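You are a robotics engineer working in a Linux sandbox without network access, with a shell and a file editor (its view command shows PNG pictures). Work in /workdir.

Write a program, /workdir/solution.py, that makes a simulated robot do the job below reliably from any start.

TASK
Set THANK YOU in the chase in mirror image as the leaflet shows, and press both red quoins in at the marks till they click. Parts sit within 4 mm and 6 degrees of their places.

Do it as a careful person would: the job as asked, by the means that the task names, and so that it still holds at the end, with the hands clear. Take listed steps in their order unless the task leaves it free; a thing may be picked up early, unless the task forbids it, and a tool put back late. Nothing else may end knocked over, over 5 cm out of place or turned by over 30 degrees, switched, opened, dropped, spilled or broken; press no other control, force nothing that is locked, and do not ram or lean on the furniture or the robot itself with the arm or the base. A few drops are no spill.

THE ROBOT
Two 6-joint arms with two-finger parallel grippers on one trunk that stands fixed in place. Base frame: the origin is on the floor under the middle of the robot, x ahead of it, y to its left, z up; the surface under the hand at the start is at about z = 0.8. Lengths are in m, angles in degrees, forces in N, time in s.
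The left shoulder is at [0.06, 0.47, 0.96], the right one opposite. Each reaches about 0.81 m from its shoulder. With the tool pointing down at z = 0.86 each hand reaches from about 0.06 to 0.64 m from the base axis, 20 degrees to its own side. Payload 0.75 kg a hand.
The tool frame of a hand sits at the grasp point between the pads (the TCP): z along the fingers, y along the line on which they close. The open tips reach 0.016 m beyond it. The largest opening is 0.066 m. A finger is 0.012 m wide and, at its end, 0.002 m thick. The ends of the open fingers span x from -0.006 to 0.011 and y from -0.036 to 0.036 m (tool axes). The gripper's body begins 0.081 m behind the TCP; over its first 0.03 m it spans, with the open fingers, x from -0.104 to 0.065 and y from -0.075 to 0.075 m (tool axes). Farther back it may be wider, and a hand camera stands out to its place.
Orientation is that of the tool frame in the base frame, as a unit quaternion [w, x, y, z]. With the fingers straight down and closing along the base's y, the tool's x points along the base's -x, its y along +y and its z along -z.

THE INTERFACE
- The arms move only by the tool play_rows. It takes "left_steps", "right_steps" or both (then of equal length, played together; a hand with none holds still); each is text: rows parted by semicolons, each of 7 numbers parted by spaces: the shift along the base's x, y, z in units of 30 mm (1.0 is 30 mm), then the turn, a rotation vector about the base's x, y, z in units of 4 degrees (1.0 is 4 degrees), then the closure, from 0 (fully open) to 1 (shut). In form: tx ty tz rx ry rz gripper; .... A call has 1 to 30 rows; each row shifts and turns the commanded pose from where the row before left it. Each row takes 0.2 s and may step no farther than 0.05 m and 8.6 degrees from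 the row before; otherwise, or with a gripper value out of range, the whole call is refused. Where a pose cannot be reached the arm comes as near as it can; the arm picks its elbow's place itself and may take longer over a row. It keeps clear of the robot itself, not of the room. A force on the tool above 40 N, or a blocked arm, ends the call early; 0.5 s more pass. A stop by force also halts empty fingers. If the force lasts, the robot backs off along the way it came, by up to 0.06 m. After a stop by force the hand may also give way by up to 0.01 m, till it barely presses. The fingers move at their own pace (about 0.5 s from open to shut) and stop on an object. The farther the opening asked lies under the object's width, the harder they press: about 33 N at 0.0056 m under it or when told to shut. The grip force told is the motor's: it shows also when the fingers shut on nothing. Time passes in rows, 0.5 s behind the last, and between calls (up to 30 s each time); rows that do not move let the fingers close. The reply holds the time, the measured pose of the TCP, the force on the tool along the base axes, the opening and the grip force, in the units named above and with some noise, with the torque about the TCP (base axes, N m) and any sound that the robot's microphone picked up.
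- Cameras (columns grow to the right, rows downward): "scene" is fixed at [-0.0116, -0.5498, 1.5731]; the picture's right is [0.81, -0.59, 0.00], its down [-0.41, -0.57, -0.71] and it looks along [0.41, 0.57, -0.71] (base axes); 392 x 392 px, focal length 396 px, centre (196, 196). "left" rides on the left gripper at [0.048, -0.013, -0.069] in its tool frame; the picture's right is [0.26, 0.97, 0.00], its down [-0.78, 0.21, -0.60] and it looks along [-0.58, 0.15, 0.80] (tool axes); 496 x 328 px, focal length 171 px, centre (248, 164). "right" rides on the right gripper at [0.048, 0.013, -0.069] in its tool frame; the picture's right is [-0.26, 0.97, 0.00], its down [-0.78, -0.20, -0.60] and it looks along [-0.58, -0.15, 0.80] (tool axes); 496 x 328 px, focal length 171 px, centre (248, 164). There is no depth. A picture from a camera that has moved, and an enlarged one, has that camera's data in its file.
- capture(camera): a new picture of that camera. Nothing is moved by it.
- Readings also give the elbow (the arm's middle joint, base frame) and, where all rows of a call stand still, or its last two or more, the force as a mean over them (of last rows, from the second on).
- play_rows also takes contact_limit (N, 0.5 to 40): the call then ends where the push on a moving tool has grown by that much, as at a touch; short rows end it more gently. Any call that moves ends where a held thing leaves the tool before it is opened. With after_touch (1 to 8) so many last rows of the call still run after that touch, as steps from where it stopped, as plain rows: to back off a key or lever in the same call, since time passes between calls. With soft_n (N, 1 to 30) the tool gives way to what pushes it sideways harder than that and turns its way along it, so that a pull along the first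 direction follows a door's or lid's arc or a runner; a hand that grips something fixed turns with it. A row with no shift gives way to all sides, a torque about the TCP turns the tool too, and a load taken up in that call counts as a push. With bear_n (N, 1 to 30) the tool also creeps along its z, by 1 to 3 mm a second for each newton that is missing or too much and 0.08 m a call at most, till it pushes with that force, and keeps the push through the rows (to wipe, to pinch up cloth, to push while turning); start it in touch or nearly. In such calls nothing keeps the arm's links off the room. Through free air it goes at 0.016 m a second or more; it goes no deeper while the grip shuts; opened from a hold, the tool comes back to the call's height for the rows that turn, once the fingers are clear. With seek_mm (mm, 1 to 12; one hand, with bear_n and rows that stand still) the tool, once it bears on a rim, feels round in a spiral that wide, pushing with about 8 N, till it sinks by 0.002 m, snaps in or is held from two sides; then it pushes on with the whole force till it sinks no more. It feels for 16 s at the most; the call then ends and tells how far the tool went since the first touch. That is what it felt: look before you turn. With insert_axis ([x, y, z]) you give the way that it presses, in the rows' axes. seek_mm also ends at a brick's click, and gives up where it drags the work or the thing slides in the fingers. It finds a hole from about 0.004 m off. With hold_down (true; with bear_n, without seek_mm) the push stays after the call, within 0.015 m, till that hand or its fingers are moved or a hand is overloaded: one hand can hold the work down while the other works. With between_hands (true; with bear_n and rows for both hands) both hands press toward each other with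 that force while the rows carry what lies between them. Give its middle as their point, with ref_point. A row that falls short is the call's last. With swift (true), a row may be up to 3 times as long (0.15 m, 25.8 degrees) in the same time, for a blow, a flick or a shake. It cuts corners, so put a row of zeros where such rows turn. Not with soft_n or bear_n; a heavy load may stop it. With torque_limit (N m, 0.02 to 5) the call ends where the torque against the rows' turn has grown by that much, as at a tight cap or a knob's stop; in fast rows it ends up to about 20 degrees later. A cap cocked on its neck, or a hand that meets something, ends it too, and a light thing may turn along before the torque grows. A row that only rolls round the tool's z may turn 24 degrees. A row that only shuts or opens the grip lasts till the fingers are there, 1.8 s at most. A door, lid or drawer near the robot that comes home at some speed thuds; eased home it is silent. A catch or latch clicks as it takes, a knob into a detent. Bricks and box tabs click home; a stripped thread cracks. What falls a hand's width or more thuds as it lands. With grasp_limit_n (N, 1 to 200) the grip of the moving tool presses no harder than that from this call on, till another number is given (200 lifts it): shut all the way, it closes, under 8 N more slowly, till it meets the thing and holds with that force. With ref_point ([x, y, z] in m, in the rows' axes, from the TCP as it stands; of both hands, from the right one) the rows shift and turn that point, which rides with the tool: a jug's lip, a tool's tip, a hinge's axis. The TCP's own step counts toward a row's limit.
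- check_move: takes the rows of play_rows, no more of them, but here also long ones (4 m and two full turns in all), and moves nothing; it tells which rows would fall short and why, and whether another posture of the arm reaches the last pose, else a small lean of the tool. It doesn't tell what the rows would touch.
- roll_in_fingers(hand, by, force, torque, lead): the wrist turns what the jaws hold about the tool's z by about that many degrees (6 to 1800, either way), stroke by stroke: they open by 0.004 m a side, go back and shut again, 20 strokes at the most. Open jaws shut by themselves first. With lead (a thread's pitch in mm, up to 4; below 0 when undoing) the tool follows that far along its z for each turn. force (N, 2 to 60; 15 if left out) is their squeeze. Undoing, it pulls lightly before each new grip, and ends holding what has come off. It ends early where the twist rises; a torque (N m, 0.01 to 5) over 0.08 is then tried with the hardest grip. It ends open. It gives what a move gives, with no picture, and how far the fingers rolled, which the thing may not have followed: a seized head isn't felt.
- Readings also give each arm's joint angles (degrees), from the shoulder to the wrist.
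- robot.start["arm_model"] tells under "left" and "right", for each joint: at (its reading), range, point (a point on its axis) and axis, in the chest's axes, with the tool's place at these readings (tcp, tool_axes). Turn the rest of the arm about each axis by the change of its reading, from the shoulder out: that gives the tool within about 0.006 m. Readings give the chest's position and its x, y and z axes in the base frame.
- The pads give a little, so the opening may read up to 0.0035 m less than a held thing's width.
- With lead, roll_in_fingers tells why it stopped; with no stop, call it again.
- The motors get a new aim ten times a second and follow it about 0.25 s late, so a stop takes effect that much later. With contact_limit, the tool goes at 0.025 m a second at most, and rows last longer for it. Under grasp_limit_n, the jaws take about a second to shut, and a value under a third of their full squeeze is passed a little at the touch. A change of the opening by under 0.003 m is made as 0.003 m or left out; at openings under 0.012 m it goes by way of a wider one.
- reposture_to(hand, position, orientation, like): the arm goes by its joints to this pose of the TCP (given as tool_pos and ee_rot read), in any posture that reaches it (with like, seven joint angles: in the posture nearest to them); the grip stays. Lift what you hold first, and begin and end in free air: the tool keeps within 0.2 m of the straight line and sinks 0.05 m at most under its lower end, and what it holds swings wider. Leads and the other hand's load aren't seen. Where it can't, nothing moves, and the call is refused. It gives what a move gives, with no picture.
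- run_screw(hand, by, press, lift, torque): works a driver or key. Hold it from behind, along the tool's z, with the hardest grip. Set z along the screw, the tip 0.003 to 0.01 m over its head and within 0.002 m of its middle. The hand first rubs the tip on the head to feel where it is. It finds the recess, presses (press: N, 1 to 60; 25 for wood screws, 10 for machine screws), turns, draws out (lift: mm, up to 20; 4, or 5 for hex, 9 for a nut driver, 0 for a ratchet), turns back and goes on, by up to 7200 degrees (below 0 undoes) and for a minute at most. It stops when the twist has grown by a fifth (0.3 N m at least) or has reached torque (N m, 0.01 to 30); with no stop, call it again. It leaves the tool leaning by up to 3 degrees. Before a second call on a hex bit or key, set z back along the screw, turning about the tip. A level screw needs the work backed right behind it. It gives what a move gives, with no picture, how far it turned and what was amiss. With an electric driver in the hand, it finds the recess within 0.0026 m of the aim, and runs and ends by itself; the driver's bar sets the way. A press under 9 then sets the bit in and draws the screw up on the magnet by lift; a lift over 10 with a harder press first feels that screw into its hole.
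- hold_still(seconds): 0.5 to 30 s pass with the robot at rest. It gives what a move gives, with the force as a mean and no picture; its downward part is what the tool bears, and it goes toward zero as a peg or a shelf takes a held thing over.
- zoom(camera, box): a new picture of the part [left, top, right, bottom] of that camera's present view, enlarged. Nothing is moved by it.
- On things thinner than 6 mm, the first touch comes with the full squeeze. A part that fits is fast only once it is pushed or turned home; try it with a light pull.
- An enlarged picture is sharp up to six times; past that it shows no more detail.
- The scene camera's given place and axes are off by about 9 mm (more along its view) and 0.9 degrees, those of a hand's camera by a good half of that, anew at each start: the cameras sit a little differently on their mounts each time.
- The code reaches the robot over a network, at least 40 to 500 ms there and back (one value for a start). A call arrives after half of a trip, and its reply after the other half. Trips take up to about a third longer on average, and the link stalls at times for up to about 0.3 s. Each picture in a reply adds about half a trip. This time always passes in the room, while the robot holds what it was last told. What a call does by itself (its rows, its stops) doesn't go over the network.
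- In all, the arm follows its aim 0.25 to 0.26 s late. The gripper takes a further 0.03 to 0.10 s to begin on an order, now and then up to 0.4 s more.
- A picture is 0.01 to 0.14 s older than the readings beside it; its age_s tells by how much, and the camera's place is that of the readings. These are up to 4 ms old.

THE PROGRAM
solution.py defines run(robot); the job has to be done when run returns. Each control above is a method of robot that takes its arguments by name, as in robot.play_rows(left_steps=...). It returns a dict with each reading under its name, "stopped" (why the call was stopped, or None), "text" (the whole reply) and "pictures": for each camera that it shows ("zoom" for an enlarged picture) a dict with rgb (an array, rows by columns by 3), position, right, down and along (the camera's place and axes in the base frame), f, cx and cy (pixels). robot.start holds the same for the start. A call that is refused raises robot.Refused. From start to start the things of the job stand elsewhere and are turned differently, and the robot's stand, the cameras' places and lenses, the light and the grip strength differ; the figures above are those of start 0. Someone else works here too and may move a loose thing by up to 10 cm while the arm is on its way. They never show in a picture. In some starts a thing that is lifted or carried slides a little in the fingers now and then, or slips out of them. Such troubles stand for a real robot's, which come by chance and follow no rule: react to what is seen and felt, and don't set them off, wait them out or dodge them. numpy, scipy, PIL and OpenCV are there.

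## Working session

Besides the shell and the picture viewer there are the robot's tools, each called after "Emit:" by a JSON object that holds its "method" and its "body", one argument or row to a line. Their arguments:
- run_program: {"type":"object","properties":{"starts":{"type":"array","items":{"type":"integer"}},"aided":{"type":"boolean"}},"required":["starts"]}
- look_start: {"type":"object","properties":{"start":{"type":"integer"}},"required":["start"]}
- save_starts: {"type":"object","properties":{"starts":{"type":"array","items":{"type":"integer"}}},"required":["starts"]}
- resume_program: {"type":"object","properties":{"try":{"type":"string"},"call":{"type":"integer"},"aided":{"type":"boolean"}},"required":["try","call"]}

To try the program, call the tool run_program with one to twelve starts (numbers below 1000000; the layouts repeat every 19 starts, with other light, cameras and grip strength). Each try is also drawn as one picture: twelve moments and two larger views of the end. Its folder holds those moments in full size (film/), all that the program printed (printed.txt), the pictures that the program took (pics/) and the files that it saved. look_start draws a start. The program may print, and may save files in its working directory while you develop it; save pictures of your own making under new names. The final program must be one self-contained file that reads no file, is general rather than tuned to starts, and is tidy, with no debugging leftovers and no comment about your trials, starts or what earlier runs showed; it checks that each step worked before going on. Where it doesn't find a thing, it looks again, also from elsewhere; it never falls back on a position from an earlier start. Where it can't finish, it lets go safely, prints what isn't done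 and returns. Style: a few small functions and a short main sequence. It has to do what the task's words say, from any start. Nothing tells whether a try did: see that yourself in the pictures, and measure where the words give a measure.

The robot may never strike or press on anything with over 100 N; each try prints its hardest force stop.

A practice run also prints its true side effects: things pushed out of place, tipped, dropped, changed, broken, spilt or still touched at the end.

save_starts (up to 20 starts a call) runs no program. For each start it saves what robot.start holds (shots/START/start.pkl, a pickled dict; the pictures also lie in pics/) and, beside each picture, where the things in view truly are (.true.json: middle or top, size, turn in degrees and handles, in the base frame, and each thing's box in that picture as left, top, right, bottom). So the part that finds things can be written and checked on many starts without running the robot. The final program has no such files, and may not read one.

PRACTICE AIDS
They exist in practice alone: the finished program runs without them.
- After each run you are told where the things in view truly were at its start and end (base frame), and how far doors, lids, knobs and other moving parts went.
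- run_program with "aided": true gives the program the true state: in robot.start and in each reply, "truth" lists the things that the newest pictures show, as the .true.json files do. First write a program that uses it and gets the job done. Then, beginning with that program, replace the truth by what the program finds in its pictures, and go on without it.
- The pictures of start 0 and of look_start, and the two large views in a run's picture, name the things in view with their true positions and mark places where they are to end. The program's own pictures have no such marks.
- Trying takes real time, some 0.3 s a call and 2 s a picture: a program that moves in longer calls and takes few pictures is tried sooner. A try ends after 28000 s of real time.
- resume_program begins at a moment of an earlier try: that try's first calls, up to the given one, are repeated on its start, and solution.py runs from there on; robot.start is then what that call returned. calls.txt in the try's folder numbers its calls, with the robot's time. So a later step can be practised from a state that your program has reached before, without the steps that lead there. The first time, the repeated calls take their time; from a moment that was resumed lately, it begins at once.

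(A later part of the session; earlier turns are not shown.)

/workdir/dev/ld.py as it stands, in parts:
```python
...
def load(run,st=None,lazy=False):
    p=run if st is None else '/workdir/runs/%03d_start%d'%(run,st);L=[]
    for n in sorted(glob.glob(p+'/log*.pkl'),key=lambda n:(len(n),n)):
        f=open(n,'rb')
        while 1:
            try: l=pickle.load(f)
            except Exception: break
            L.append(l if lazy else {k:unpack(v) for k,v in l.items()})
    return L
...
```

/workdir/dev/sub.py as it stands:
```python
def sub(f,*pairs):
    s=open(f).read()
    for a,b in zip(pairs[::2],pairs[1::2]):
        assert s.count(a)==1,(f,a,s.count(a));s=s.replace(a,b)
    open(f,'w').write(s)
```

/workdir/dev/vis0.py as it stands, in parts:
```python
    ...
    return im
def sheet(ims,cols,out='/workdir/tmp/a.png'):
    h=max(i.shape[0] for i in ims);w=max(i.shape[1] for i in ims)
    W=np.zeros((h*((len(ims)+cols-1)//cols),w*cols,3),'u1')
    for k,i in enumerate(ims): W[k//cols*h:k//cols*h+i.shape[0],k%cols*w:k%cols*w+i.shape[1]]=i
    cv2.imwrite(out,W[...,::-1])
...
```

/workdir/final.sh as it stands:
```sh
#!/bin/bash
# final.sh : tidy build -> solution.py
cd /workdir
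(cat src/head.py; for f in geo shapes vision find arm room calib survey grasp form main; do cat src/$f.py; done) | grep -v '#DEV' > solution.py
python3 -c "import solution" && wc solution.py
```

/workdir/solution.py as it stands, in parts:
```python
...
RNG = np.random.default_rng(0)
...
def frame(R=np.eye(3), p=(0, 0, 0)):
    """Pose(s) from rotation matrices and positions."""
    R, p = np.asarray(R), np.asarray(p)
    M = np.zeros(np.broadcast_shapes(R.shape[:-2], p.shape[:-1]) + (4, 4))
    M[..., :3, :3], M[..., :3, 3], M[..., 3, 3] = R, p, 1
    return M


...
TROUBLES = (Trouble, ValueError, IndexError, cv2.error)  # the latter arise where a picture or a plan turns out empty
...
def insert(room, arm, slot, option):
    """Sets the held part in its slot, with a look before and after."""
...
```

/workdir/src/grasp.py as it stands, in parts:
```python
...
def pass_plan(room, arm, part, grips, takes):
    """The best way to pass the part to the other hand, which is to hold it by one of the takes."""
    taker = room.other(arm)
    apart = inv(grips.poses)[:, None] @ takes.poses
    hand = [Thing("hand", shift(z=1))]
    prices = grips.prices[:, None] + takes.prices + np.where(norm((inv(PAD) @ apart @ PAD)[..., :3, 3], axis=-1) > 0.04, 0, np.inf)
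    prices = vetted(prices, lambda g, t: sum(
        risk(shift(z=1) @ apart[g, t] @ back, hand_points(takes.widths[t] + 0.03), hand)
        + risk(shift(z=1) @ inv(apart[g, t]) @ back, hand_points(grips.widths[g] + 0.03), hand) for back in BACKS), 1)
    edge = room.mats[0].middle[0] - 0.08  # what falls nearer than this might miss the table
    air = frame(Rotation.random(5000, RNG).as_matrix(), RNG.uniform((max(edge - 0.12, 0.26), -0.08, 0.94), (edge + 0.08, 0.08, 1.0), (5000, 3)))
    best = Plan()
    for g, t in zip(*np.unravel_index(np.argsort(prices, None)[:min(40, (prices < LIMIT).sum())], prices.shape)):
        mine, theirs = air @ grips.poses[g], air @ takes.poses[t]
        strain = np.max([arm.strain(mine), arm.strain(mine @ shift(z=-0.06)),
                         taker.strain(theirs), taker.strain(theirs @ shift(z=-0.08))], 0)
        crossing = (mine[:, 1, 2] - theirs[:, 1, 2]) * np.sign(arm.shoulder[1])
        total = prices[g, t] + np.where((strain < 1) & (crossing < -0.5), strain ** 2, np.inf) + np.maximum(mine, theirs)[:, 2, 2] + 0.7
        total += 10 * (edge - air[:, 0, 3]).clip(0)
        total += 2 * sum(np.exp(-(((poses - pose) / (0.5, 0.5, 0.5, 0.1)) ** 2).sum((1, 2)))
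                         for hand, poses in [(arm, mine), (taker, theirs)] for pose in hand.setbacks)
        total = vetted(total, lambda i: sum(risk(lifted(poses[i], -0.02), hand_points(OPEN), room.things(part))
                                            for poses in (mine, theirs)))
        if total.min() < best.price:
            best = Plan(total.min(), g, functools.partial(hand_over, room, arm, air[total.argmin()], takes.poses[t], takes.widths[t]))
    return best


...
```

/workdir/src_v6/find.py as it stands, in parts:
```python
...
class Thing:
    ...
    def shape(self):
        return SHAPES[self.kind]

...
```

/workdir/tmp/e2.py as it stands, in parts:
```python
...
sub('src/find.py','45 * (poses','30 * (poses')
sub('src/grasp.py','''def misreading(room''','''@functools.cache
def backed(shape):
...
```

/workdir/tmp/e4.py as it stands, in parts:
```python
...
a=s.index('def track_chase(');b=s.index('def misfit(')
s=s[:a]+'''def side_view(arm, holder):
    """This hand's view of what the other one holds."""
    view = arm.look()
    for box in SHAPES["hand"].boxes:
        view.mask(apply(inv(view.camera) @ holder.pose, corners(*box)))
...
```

```bash
cd /workdir && python3 - <<'E'
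import sys;sys.path.insert(0,'dev')
from sub import sub
sub('src/grasp.py','''    air = frame(Rotation.random(5000, RNG).as_matrix(), RNG.uniform((max(edge - 0.12, 0.26), -0.08, 0.94), (edge + 0.08, 0.08, 1.0), (5000, 3)))
''','''    lo, hi = (max(edge - 0.12, 0.26), -0.08, 0.94), (edge + 0.08, 0.08, 1.0)
    air = frame(Rotation.random(5000, RNG).as_matrix(), RNG.uniform(lo, hi, (5000, 3)))
''')
E
./final.sh && awk 'length>140' solution.py | wc -l; cp solution.py tmp/final_v1.py
```

```text
  2039  14402 106864 solution.py
0
```

Emit:
{"method": "run_program", "body": {
  "starts": [305,306,308,310,311,312]
}}

```text
start 305: the program ran to its end; ended at 1290 s after 484 calls; force stops 0; side effects: none; picture: runs/040_start305/film.png
truly, at the start (base frame, m): printing chase middle [0.507, 0.004, 0.809], turned -87.0 degrees; letter t block middle [0.587, 0.295, 0.82], turned -91.0 degrees; letter h block middle [0.511, 0.458, 0.82], turned -155.0 degrees; letter a block middle [0.421, 0.171, 0.818], turned 104.0 degrees; letter n block middle [0.537, 0.203, 0.82], turned 160.0 degrees; letter k block middle [0.431, 0.312, 0.82], turned -104.0 degrees; heart block middle [0.487, 0.199, 0.82], turned -84.0 degrees; letter y block middle [0.646, 0.182, 0.816], turned -163.0 degrees; letter o block middle [0.555, 0.141, 0.817], turned 19.0 degrees; letter u block middle [0.539, 0.368, 0.82], turned 26.0 degrees; heart block middle [0.422, 0.242, 0.818], turned 64.0 degrees; long side stick middle [0.53, -0.13, 0.817], turned 0.0 degrees; long side stick middle [0.53, -0.33, 0.817], turned 0.0 degrees; diamond border middle [0.53, -0.21, 0.82], turned 0.0 degrees; diamond border middle [0.463, -0.426, 0.82], turned 27.0 degrees; pale spacer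 stick middle [0.472, -0.182, 0.817], turned 179.0 degrees
truly, at the end (base frame, m): printing chase middle [0.509, 0.005, 0.809], turned -86.0 degrees; letter t block middle [0.55, -0.045, 0.82], turned -86.0 degrees; letter h block middle [0.549, -0.02, 0.82], turned -86.0 degrees; letter a block middle [0.547, 0.007, 0.82], turned -86.0 degrees; letter n block middle [0.545, 0.035, 0.82], turned 94.0 degrees; letter k block middle [0.544, 0.061, 0.82], turned -86.0 degrees; heart block middle [0.507, -0.048, 0.82], turned -86.0 degrees; letter y block middle [0.505, -0.021, 0.82], turned -86.0 degrees; letter o block middle [0.503, 0.006, 0.82], turned -86.0 degrees; letter u block middle [0.501, 0.033, 0.82], turned -86.0 degrees; heart block middle [0.5, 0.059, 0.82], turned -86.0 degrees; long side stick middle [0.505, 0.079, 0.817], turned 4.0 degrees; long side stick middle [0.514, -0.068, 0.817], turned -176.0 degrees; diamond border middle [0.47, 0.003, 0.82], turned 94.0 degrees; diamond border middle [0.58, 0.011, 0.82], turned -86.0 degrees; pale spacer stick middle [0.569, 0.01, 0.817], turned -86.0 degrees
The form is set and both quoins have clicked.

start 306: the program ran to its end; ended at 1271 s after 510 calls; force stops 0; side effects: none; picture: runs/040_start306/film.png
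truly, at the start (base frame, m): printing chase middle [0.411, 0.066, 0.809], turned -90.0 degrees; letter t block middle [0.386, 0.275, 0.82], turned 92.0 degrees; letter h block middle [0.361, 0.519, 0.82], turned 21.0 degrees; letter a block middle [0.546, 0.522, 0.815], turned 15.0 degrees; letter n block middle [0.375, 0.214, 0.82], turned 6.0 degrees; letter k block middle [0.438, 0.448, 0.82], turned 6.0 degrees; heart block middle [0.42, 0.527, 0.818], turned 4.0 degrees; letter y block middle [0.315, 0.196, 0.816], turned -18.0 degrees; letter o block middle [0.544, 0.402, 0.817], turned 130.0 degrees; letter u block middle [0.503, 0.467, 0.82], turned 71.0 degrees; heart block middle [0.437, 0.222, 0.82], turned -145.0 degrees; long side stick middle [0.43, -0.112, 0.817], turned -3.0 degrees; long side stick middle [0.42, -0.312, 0.817], turned -3.0 degrees; diamond border middle [0.426, -0.192, 0.82], turned -3.0 degrees; diamond border middle [0.415, -0.392, 0.82], turned -3.0 degrees; pale spacer stick middle [0.328, -0.148, 0.817], turned 86.0 degrees
truly, at the end (base frame, m): printing chase middle [0.416, 0.071, 0.809], turned -92.0 degrees; letter t block middle [0.452, 0.017, 0.82], turned -92.0 degrees; letter h block middle [0.453, 0.043, 0.82], turned -92.0 degrees; letter a block middle [0.453, 0.07, 0.82], turned -92.0 degrees; letter n block middle [0.454, 0.098, 0.82], turned -92.0 degrees; letter k block middle [0.455, 0.124, 0.82], turned -92.0 degrees; heart block middle [0.411, 0.126, 0.82], turned -92.0 degrees; letter y block middle [0.409, 0.046, 0.82], turned -92.0 degrees; letter o block middle [0.41, 0.073, 0.82], turned 88.0 degrees; letter u block middle [0.41, 0.1, 0.82], turned -92.0 degrees; heart block middle [0.408,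 0.02, 0.82], turned -92.0 degrees; long side stick middle [0.418, 0.145, 0.817], turned -2.0 degrees; long side stick middle [0.414, -0.002, 0.817], turned 178.0 degrees; diamond border middle [0.487, 0.07, 0.82], turned 88.0 degrees; diamond border middle [0.376, 0.073, 0.82], turned -92.0 degrees; pale spacer stick middle [0.476, 0.071, 0.817], turned 88.0 degrees
The form is set and both quoins have clicked.

start 308: the program ran to its end; ended at 1668 s after 628 calls; force stops 1, the hardest at 40 N; side effects: none; picture: runs/040_start308/film.png
truly, at the start (base frame, m): printing chase middle [0.543, 0.021, 0.809], turned -179.0 degrees; letter t block middle [0.597, 0.395, 0.82], turned -151.0 degrees; letter h block middle [0.631, 0.299, 0.82], turned 60.0 degrees; letter a block middle [0.526, 0.268, 0.82], turned -163.0 degrees; letter n block middle [0.54, 0.416, 0.82], turned 157.0 degrees; letter k block middle [0.677, 0.21, 0.82], turned 97.0 degrees; heart block middle [0.481, 0.359, 0.82], turned -131.0 degrees; letter y block middle [0.696, 0.155, 0.816], turned 80.0 degrees; letter o block middle [0.471, 0.212, 0.818], turned -72.0 degrees; letter u block middle [0.453, 0.275, 0.813], turned 8.0 degrees; heart block middle [0.566, 0.478, 0.817], turned 9.0 degrees; long side stick middle [0.58, -0.13, 0.817], turned 0.0 degrees; long side stick middle [0.608, -0.329, 0.817], turned 179.0 degrees; diamond border middle [0.459, -0.219, 0.806], turned 86.0 degrees; diamond border middle [0.58, -0.41, 0.82], turned 0.0 degrees; pale spacer stick middle [0.58, -0.17, 0.817], turned 0.0 degrees
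truly, at the end (base frame, m): printing chase middle [0.543, 0.017, 0.809], turned -179.0 degrees; letter t block middle [0.491, -0.022, 0.82], turned -179.0 degrees; letter h block middle [0.516, -0.021, 0.82], turned 1.0 degrees; letter a block middle [0.544, -0.021, 0.82], turned -179.0 degrees; letter n block middle [0.571, -0.02, 0.82], turned -179.0 degrees; letter k block middle [0.598, -0.019, 0.82], turned -179.0 degrees; heart block middle [0.597, 0.025, 0.82], turned -179.0 degrees; letter y block middle [0.517, 0.023, 0.82], turned -179.0 degrees; letter o block middle [0.544, 0.023, 0.82], turned -179.0 degrees; letter u block middle [0.571, 0.024, 0.82], turned -179.0 degrees; heart block middle [0.49, 0.022, 0.82], turned -179.0 degrees; long side stick middle [0.616, 0.019, 0.817], turned 91.0 degrees; long side stick middle [0.469, 0.015, 0.817], turned -89.0 degrees; diamond border middle [0.542, 0.057, 0.82], turned -179.0 degrees; diamond border middle [0.545, -0.054, 0.82], turned 1.0 degrees; pale spacer stick middle [0.545, -0.043, 0.817], turned 1.0 degrees
Trying again: the left arm was stopped.
The form is set and both quoins have clicked.

start 310: the program ran to its end; ended at 1293 s after 538 calls; force stops 0; side effects: none; picture: runs/040_start310/film.png
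truly, at the start (base frame, m): printing chase middle [0.475, 0.171, 0.809], turned 89.0 degrees; letter t block middle [0.471, 0.446, 0.82], turned -86.0 degrees; letter h block middle [0.5, 0.549, 0.82], turned -133.0 degrees; letter a block middle [0.596, 0.46, 0.817], turned -162.0 degrees; letter n block middle [0.42, 0.376, 0.82], turned -97.0 degrees; letter k block middle [0.439, 0.517, 0.82], turned -133.0 degrees; heart block middle [0.467, 0.634, 0.816], turned -136.0 degrees; letter y block middle [0.532, 0.456, 0.82], turned 135.0 degrees; letter o block middle [0.472, 0.324, 0.82], turned 178.0 degrees; letter u block middle [0.595, 0.515, 0.817], turned -136.0 degrees; heart block middle [0.412, 0.419, 0.82], turned -90.0 degrees; long side stick middle [0.47, 0.014, 0.817], turned -3.0 degrees; long side stick middle [0.461, -0.186, 0.817], turned -3.0 degrees; diamond border middle [0.466, -0.066, 0.82], turned -3.0 degrees; diamond border middle [0.565, -0.096, 0.82], turned -88.0 degrees; pale spacer stick middle [0.447, -0.025, 0.817], turned -173.0 degrees
truly, at the end (base frame, m): printing chase middle [0.471, 0.171, 0.809], turned 90.0 degrees; letter t block middle [0.433, 0.224, 0.82], turned 90.0 degrees; letter h block middle [0.433, 0.198, 0.82], turned -90.0 degrees; letter a block middle [0.433, 0.171, 0.82], turned 90.0 degrees; letter n block middle [0.434, 0.144, 0.82], turned -90.0 degrees; letter k block middle [0.434, 0.117, 0.82], turned 90.0 degrees; heart block middle [0.477, 0.225, 0.82], turned 90.0 degrees; letter y block middle [0.477, 0.198, 0.82], turned 90.0 degrees; letter o block middle [0.477, 0.17, 0.82], turned -90.0 degrees; letter u block middle [0.478, 0.144, 0.82], turned 90.0 degrees; heart block middle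 [0.478, 0.118, 0.82], turned 90.0 degrees; long side stick middle [0.472, 0.097, 0.817], turned 0.0 degrees; long side stick middle [0.471, 0.245, 0.817], turned -180.0 degrees; diamond border middle [0.4, 0.17, 0.82], turned -90.0 degrees; diamond border middle [0.511, 0.172, 0.82], turned -90.0 degrees; pale spacer stick middle [0.411, 0.17, 0.817], turned 90.0 degrees
The form is set and both quoins have clicked.

start 311: the program ran to its end; ended at 1366 s after 536 calls; force stops 0; side effects: none; picture: runs/040_start311/film.png
truly, at the start (base frame, m): printing chase middle [0.534, 0.01, 0.809], turned -89.0 degrees; letter t block middle [0.509, 0.244, 0.82], turned 8.0 degrees; letter h block middle [0.445, 0.4, 0.82], turned -27.0 degrees; letter a block middle [0.623, 0.334, 0.82], turned -118.0 degrees; letter n block middle [0.43, 0.263, 0.82], turned -74.0 degrees; letter k block middle [0.527, 0.429, 0.82], turned -90.0 degrees; heart block middle [0.45, 0.145, 0.817], turned -156.0 degrees; letter y block middle [0.645, 0.189, 0.815], turned -7.0 degrees; letter o block middle [0.53, 0.179, 0.82], turned -156.0 degrees; letter u block middle [0.529, 0.32, 0.82], turned -45.0 degrees; long side stick middle [0.522, -0.127, 0.817], turned 2.0 degrees; long side stick middle [0.527, -0.327, 0.817], turned 2.0 degrees; diamond border middle [0.524, -0.207, 0.82], turned 2.0 degrees; diamond border middle [0.529, -0.407, 0.82], turned 2.0 degrees; pale spacer stick middle [0.641, -0.227, 0.809], turned -92.0 degrees; pale spacer stick middle [0.401, -0.283, 0.805], turned -100.0 degrees
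truly, at the end (base frame, m): printing chase middle [0.536, 0.009, 0.809], turned -89.0 degrees; letter t block middle [0.575, -0.044, 0.82], turned -89.0 degrees; letter h block middle [0.574, -0.018, 0.82], turned 91.0 degrees; letter a block middle [0.574, 0.009, 0.82], turned -89.0 degrees; letter n block middle [0.574, 0.036, 0.82], turned 91.0 degrees; letter k block middle [0.573, 0.063, 0.82], turned -89.0 degrees; heart block middle [0.53, -0.043, 0.82], turned -89.0 degrees; letter y block middle [0.53, -0.017, 0.82], turned -89.0 degrees; letter o block middle [0.53, 0.01, 0.82], turned 91.0 degrees; letter u block middle [0.53, 0.037, 0.82], turned -89.0 degrees; heart block middle [0.529, 0.063, 0.82], turned -89.0 degrees; long side stick middle [0.535, 0.083, 0.817], turned 1.0 degrees; long side stick middle [0.537, -0.064, 0.817], turned -179.0 degrees; diamond border middle [0.607, 0.01, 0.82], turned 91.0 degrees; diamond border middle [0.497, 0.01, 0.82], turned -89.0 degrees; pale spacer stick middle [0.508, 0.01, 0.817], turned -89.0 degrees
Trying again: the right arm was stopped.
The form is set and both quoins have clicked.

start 312: the program ran to its end; ended at 1531 s after 599 calls; force stops 0; side effects: none; picture: runs/040_start312/film.png
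truly, at the start (base frame, m): printing chase middle [0.458, 0.015, 0.809], turned 174.0 degrees; letter t block middle [0.574, 0.292, 0.82], turned -40.0 degrees; letter h block middle [0.409, 0.198, 0.82], turned -3.0 degrees; letter a block middle [0.461, 0.274, 0.82], turned -19.0 degrees; letter n block middle [0.473, 0.459, 0.82], turned -24.0 degrees; letter k block middle [0.488, 0.348, 0.82], turned -94.0 degrees; heart block middle [0.509, 0.226, 0.82], turned -6.0 degrees; letter y block middle [0.4, 0.325, 0.82], turned 129.0 degrees; letter o block middle [0.505, 0.158, 0.819], turned -147.0 degrees; letter u block middle [0.609, 0.453, 0.814], turned 78.0 degrees; heart block middle [0.614, 0.239, 0.813], turned 14.0 degrees; long side stick middle [0.48, -0.13, 0.817], turned 0.0 degrees; long side stick middle [0.48, -0.33, 0.817], turned 0.0 degrees; diamond border middle [0.369, -0.309, 0.812], turned -91.0 degrees; diamond border middle [0.447, -0.446, 0.816], turned 164.0 degrees; pale spacer stick middle [0.42, -0.163, 0.817], turned -2.0 degrees
truly, at the end (base frame, m): printing chase middle [0.459, 0.011, 0.809], turned 175.0 degrees; letter t block middle [0.403, -0.022, 0.82], turned 175.0 degrees; letter h block middle [0.429, -0.024, 0.82], turned 175.0 degrees; letter a block middle [0.456, -0.026, 0.82], turned 175.0 degrees; letter n block middle [0.483, -0.029, 0.82], turned 175.0 degrees; letter k block middle [0.51, -0.031, 0.82], turned 175.0 degrees; heart block middle [0.513, 0.013, 0.82], turned 175.0 degrees; letter y block middle [0.434, 0.02, 0.82], turned 175.0 degrees; letter o block middle [0.461, 0.017, 0.82], turned 175.0 degrees; letter u block middle [0.488, 0.015, 0.82], turned 175.0 degrees; heart block middle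 [0.408, 0.022, 0.82], turned 175.0 degrees; long side stick middle [0.532, 0.005, 0.817], turned 85.0 degrees; long side stick middle [0.386, 0.018, 0.817], turned -95.0 degrees; diamond border middle [0.464, 0.051, 0.82], turned 175.0 degrees; diamond border middle [0.454, -0.06, 0.82], turned -5.0 degrees; pale spacer stick middle [0.454, -0.048, 0.817], turned 175.0 degrees
Trying again: the spacer part did not go in.
The form is set and both quoins have clicked.
```

```bash
cd /workdir; ls runs/040_start305 runs/040_start305/film; ls runs/040_start305/pics | tail -4; for s in 305 306 308 310 311 312; do echo $s $(grep -c -i snap runs/040_start$s/calls.txt); done; tail -3 runs/040_start305/calls.txt | cut -c1-200
```

```text
runs/040_start305:
calls.txt
film
film.png
pics
printed.txt
solution.py

runs/040_start305/film:
00_0s.png
01_44s.png
02_72s.png
03_137s.png
04_214s.png
05_303s.png
06_385s.png
07_547s.png
08_765s.png
09_996s.png
10_1109s.png
11_1290s.png
534_left.json
534_left.png
536_left.json
536_left.png
305 0
306 0
308 0
310 0
311 0
312 0
482 1284.6 s play_rows
483 1284.9 s capture
484 1289.7 s play_rows
```

View /workdir/runs/040_start308/film.png

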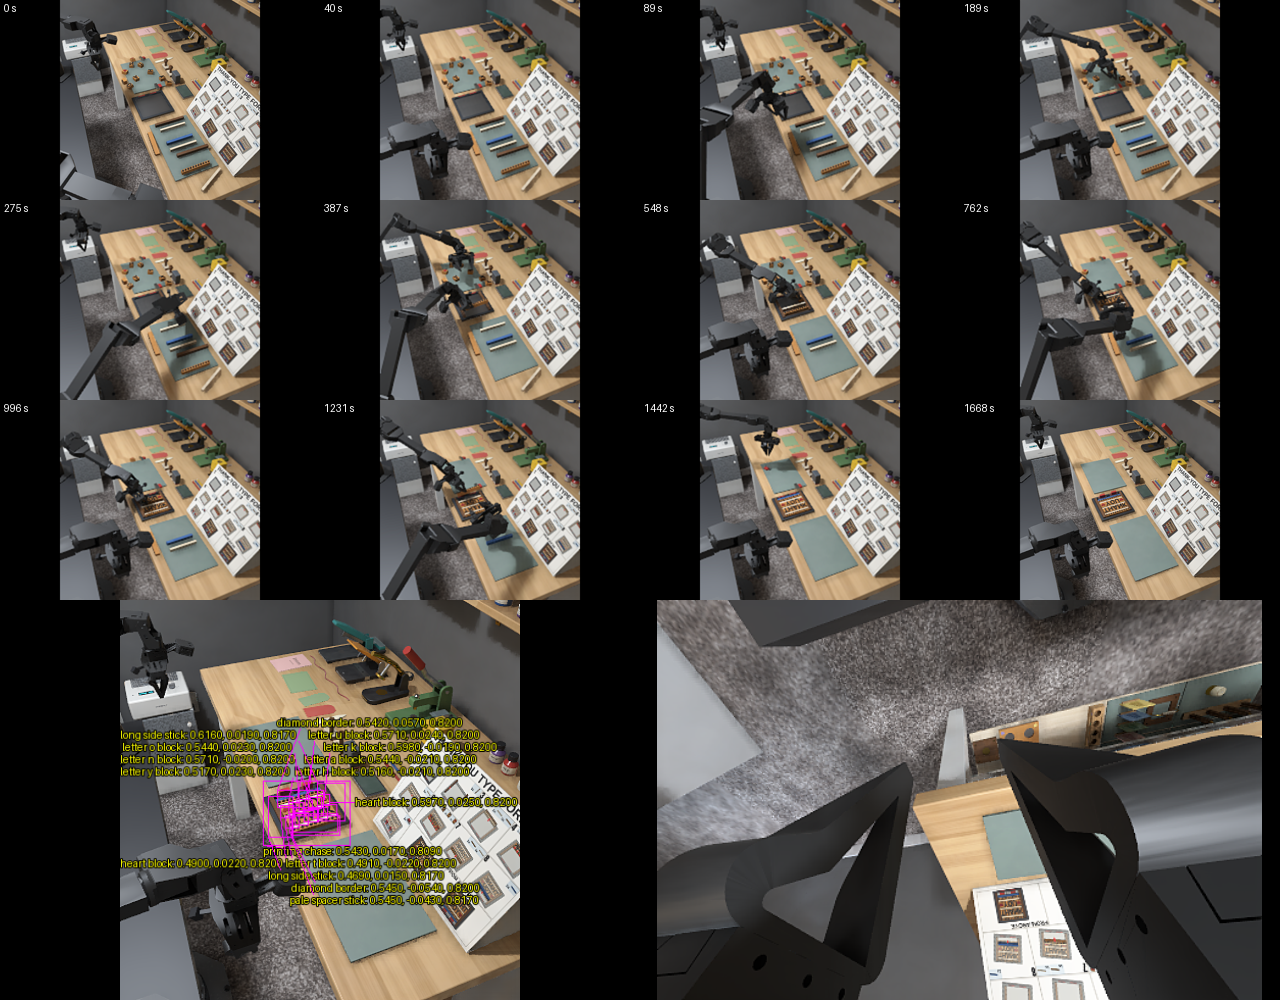

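```bash
cd /workdir && cat runs/040_start305/pics/536_left.json | cut -c1-600; cat > dev/ends.py <<'E'
# ends.py run : the last three hand pictures of each start of a run, cropped round the red quoins' chase -> tmp/a.png
import sys,glob,cv2,numpy as np,os
rows=[]
for d in sorted(glob.glob('/workdir/runs/%03d_start*'%int(sys.argv[1]))):
    P=sorted(glob.glob(d+'/pics/*.png'),key=lambda p:int(os.path.basename(p).split('_')[0]))[-3:]
    ims=[]
    for p in P[-int(sys.argv[2]) if len(sys.argv)>2 else -2:]:
        im=cv2.imread(p);h,w=im.shape[:2];c=im[int(.02*h):int(.56*h),int(.27*w):int(.73*w)]
        ims.append(cv2.resize(c,(420,326),interpolation=cv2.INTER_CUBIC))
    r=np.hstack(ims);cv2.putText(r,d.split('start')[-1],(4,20),0,.7,(0,255,255),2);rows.append(r)
if len(rows)%2: rows.append(rows[0]*0)
cv2.imwrite('/workdir/tmp/a.png',np.vstack([np.hstack(rows[i:i+2]) for i in range(0,len(rows),2)]))
E
python3 dev/ends.py 40
```

```text
{"position": [0.5168, 0.0164, 0.9637], "right": [-0.9464, -0.3229, 0.0118], "down": [-0.3094, 0.9163, 0.2543], "along": [-0.093, 0.237, -0.9671], "f": 171.1, "cx": 248.0, "cy": 164.0, "age_s": 0.09}
```

View /workdir/tmp/a.png

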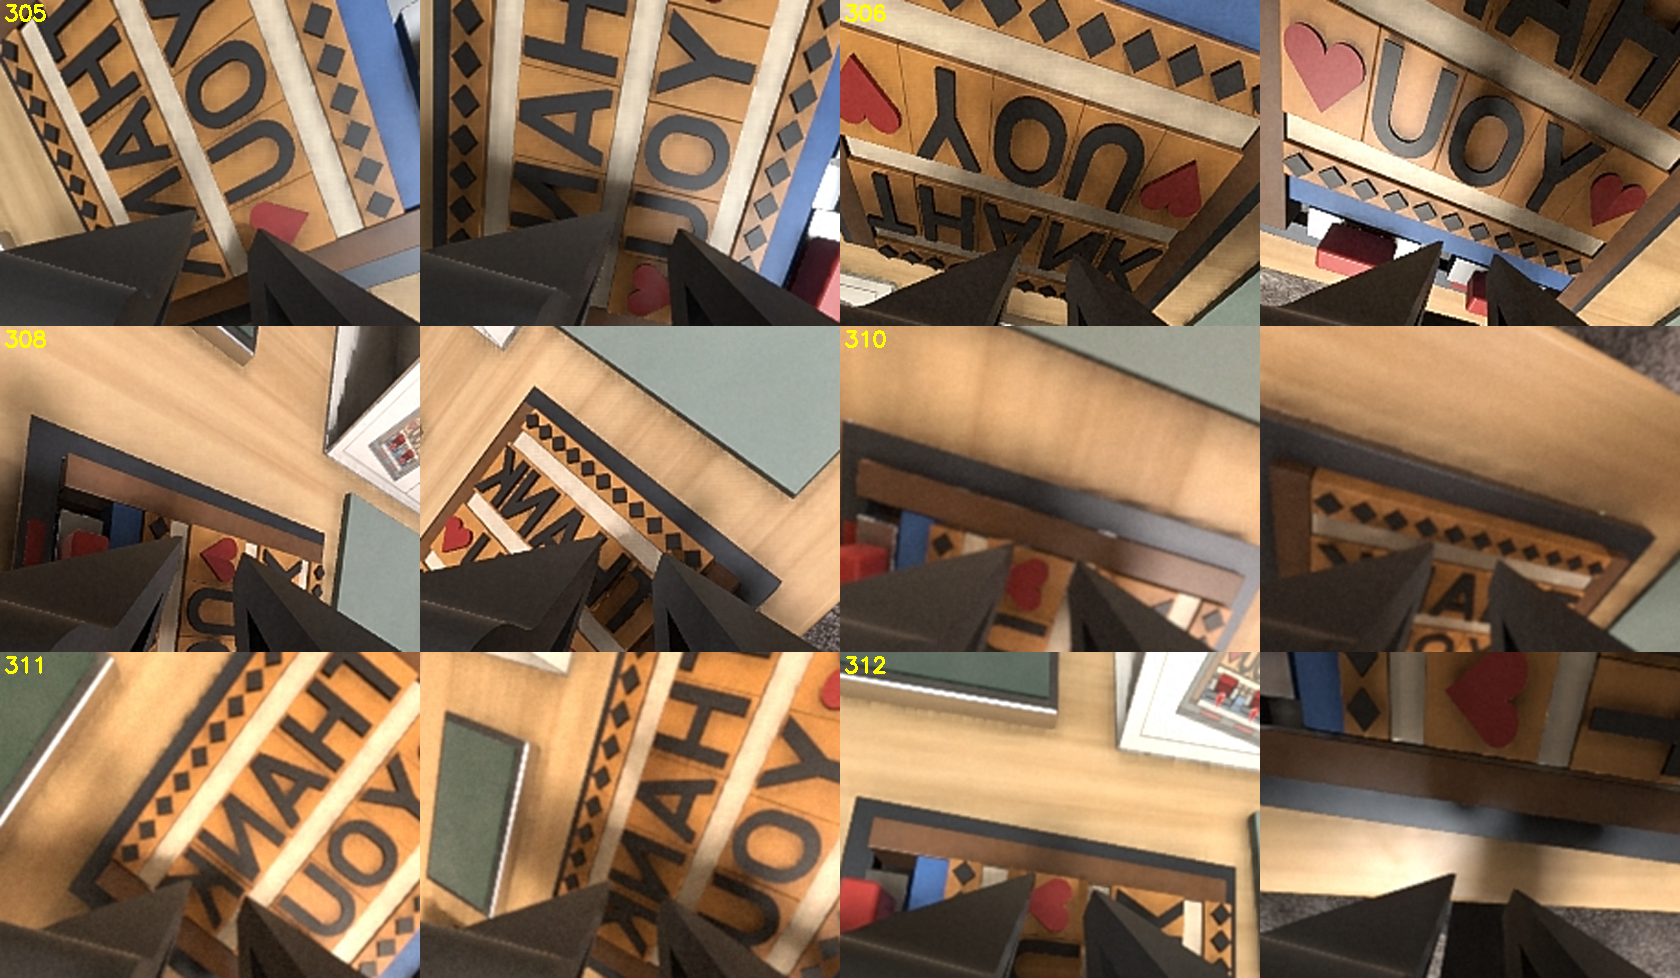

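```bash
cd /workdir && cat > dev/ends.py <<'E'
# ends.py run start,x,y,yaw ... : late hand pictures rectified into the chase's axes -> tmp/a.png
import sys,glob,cv2,json,numpy as np,os
tiles=[]
for a in sys.argv[2:]:
    s,x,y,yaw=map(float,a.split(','));d='/workdir/runs/%03d_start%d'%(int(sys.argv[1]),s);c,n=np.cos(np.radians(yaw)),np.sin(np.radians(yaw))
    P=sorted(glob.glob(d+'/pics/*.png'),key=lambda p:int(os.path.basename(p).split('_')[0]))
    last=int(os.path.basename(P[-1]).split('_')[0]);u,v=np.meshgrid(np.linspace(-.115,.115,280),np.linspace(.115,-.115,280))
    W=np.stack([x+c*u-n*v,y+n*u+c*v,0*u+.828],-1);R=[]
    for p in P[-int(os.environ.get('K',3)):]:
        J=json.load(open(p[:-3]+'json'));im=cv2.imread(p);Q=(W-J['position'])@np.array([J['right'],J['down'],J['along']]).T
        U,V=[(J['f']*Q[...,i]/np.maximum(Q[...,2],1e-3)+J[k]).astype('f4') for i,k in enumerate(('cx','cy'))]
        ok=(U>0)&(U<im.shape[1])&(V>0)&((V<125)|(abs(U-248)>(V-110)*1.5)&(V<300))
        R.append((cv2.remap(im,U,V,cv2.INTER_CUBIC),ok))
    near=(v<-.05)&(v>-.09)&(abs(u)<.07);inside=(abs(u)<.08)&(abs(v)<.08)
    i=int(np.argmax([ok[near].mean() for _,ok in R]));j=int(np.argmax([(ok|R[i][1])[inside].mean()+.3*ok[inside].mean()-9*(k==i) for k,(_,ok) in enumerate(R)]))
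    r=np.hstack([R[i][0],R[j][0]]);cv2.putText(r,'%d'%s,(4,20),0,.7,(0,255,255),2);tiles.append(r)
if len(tiles)%2: tiles.append(tiles[0]*0)
cv2.imwrite('/workdir/tmp/a.png',np.vstack([np.hstack(tiles[i:i+2]) for i in range(0,len(tiles),2)]))
E
K=5 python3 dev/ends.py 40 305,.509,.005,-86 306,.416,.071,-92 308,.543,.017,-179 310,.471,.171,90 311,.536,.009,-89 312,.459,.011,175
```

```text
(no output)
```

View /workdir/tmp/a.png

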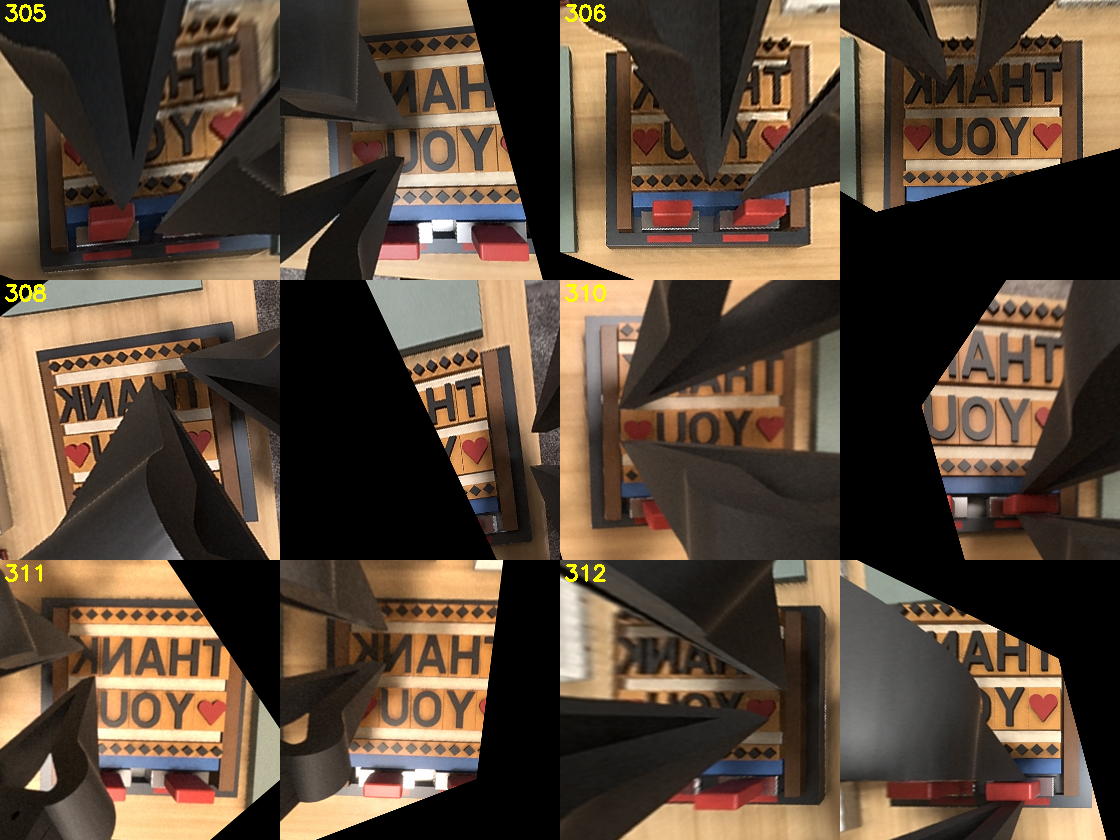

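```bash
cd /workdir && cat > dev/scene_end.py <<'E'
# scene_end.py run start,x,y ... : the chase in the last scene frame, enlarged -> tmp/b.png
import sys,glob,cv2,numpy as np
T=[]
for a in sys.argv[2:]:
    s,x,y=map(float,a.split(',')[:3]);im=cv2.imread(sorted(glob.glob('/workdir/runs/%03d_start%d/film/*.png'%(int(sys.argv[1]),s)))[-1])
    q=np.array([[.81,-.59,0],[-.41,-.57,-.71],[.41,.57,-.71]])@(np.array([x,y,.82])-[-.0116,-.5498,1.5731]);k=im.shape[0]/392
    u,v=(396*q[:2]/q[2]+196)*k
    c=cv2.resize(cv2.getRectSubPix(im,(int(130*k),int(110*k)),(float(u),float(v))),(455,385),interpolation=cv2.INTER_LANCZOS4);cv2.putText(c,'%d'%s,(4,20),0,.7,(0,255,255),2);T.append(c)
while len(T)%3: T.append(T[0]*0)
cv2.imwrite('/workdir/tmp/b.png',np.vstack([np.hstack(T[i:i+3]) for i in range(0,len(T),3)]))
E
python3 dev/scene_end.py 40 305,.509,.005,-86 306,.416,.071,-92 308,.543,.017,-179 310,.471,.171,90 311,.536,.009,-89 312,.459,.011,175; cmp solution.py tmp/final_v1.py
```

```text
(no output)
```

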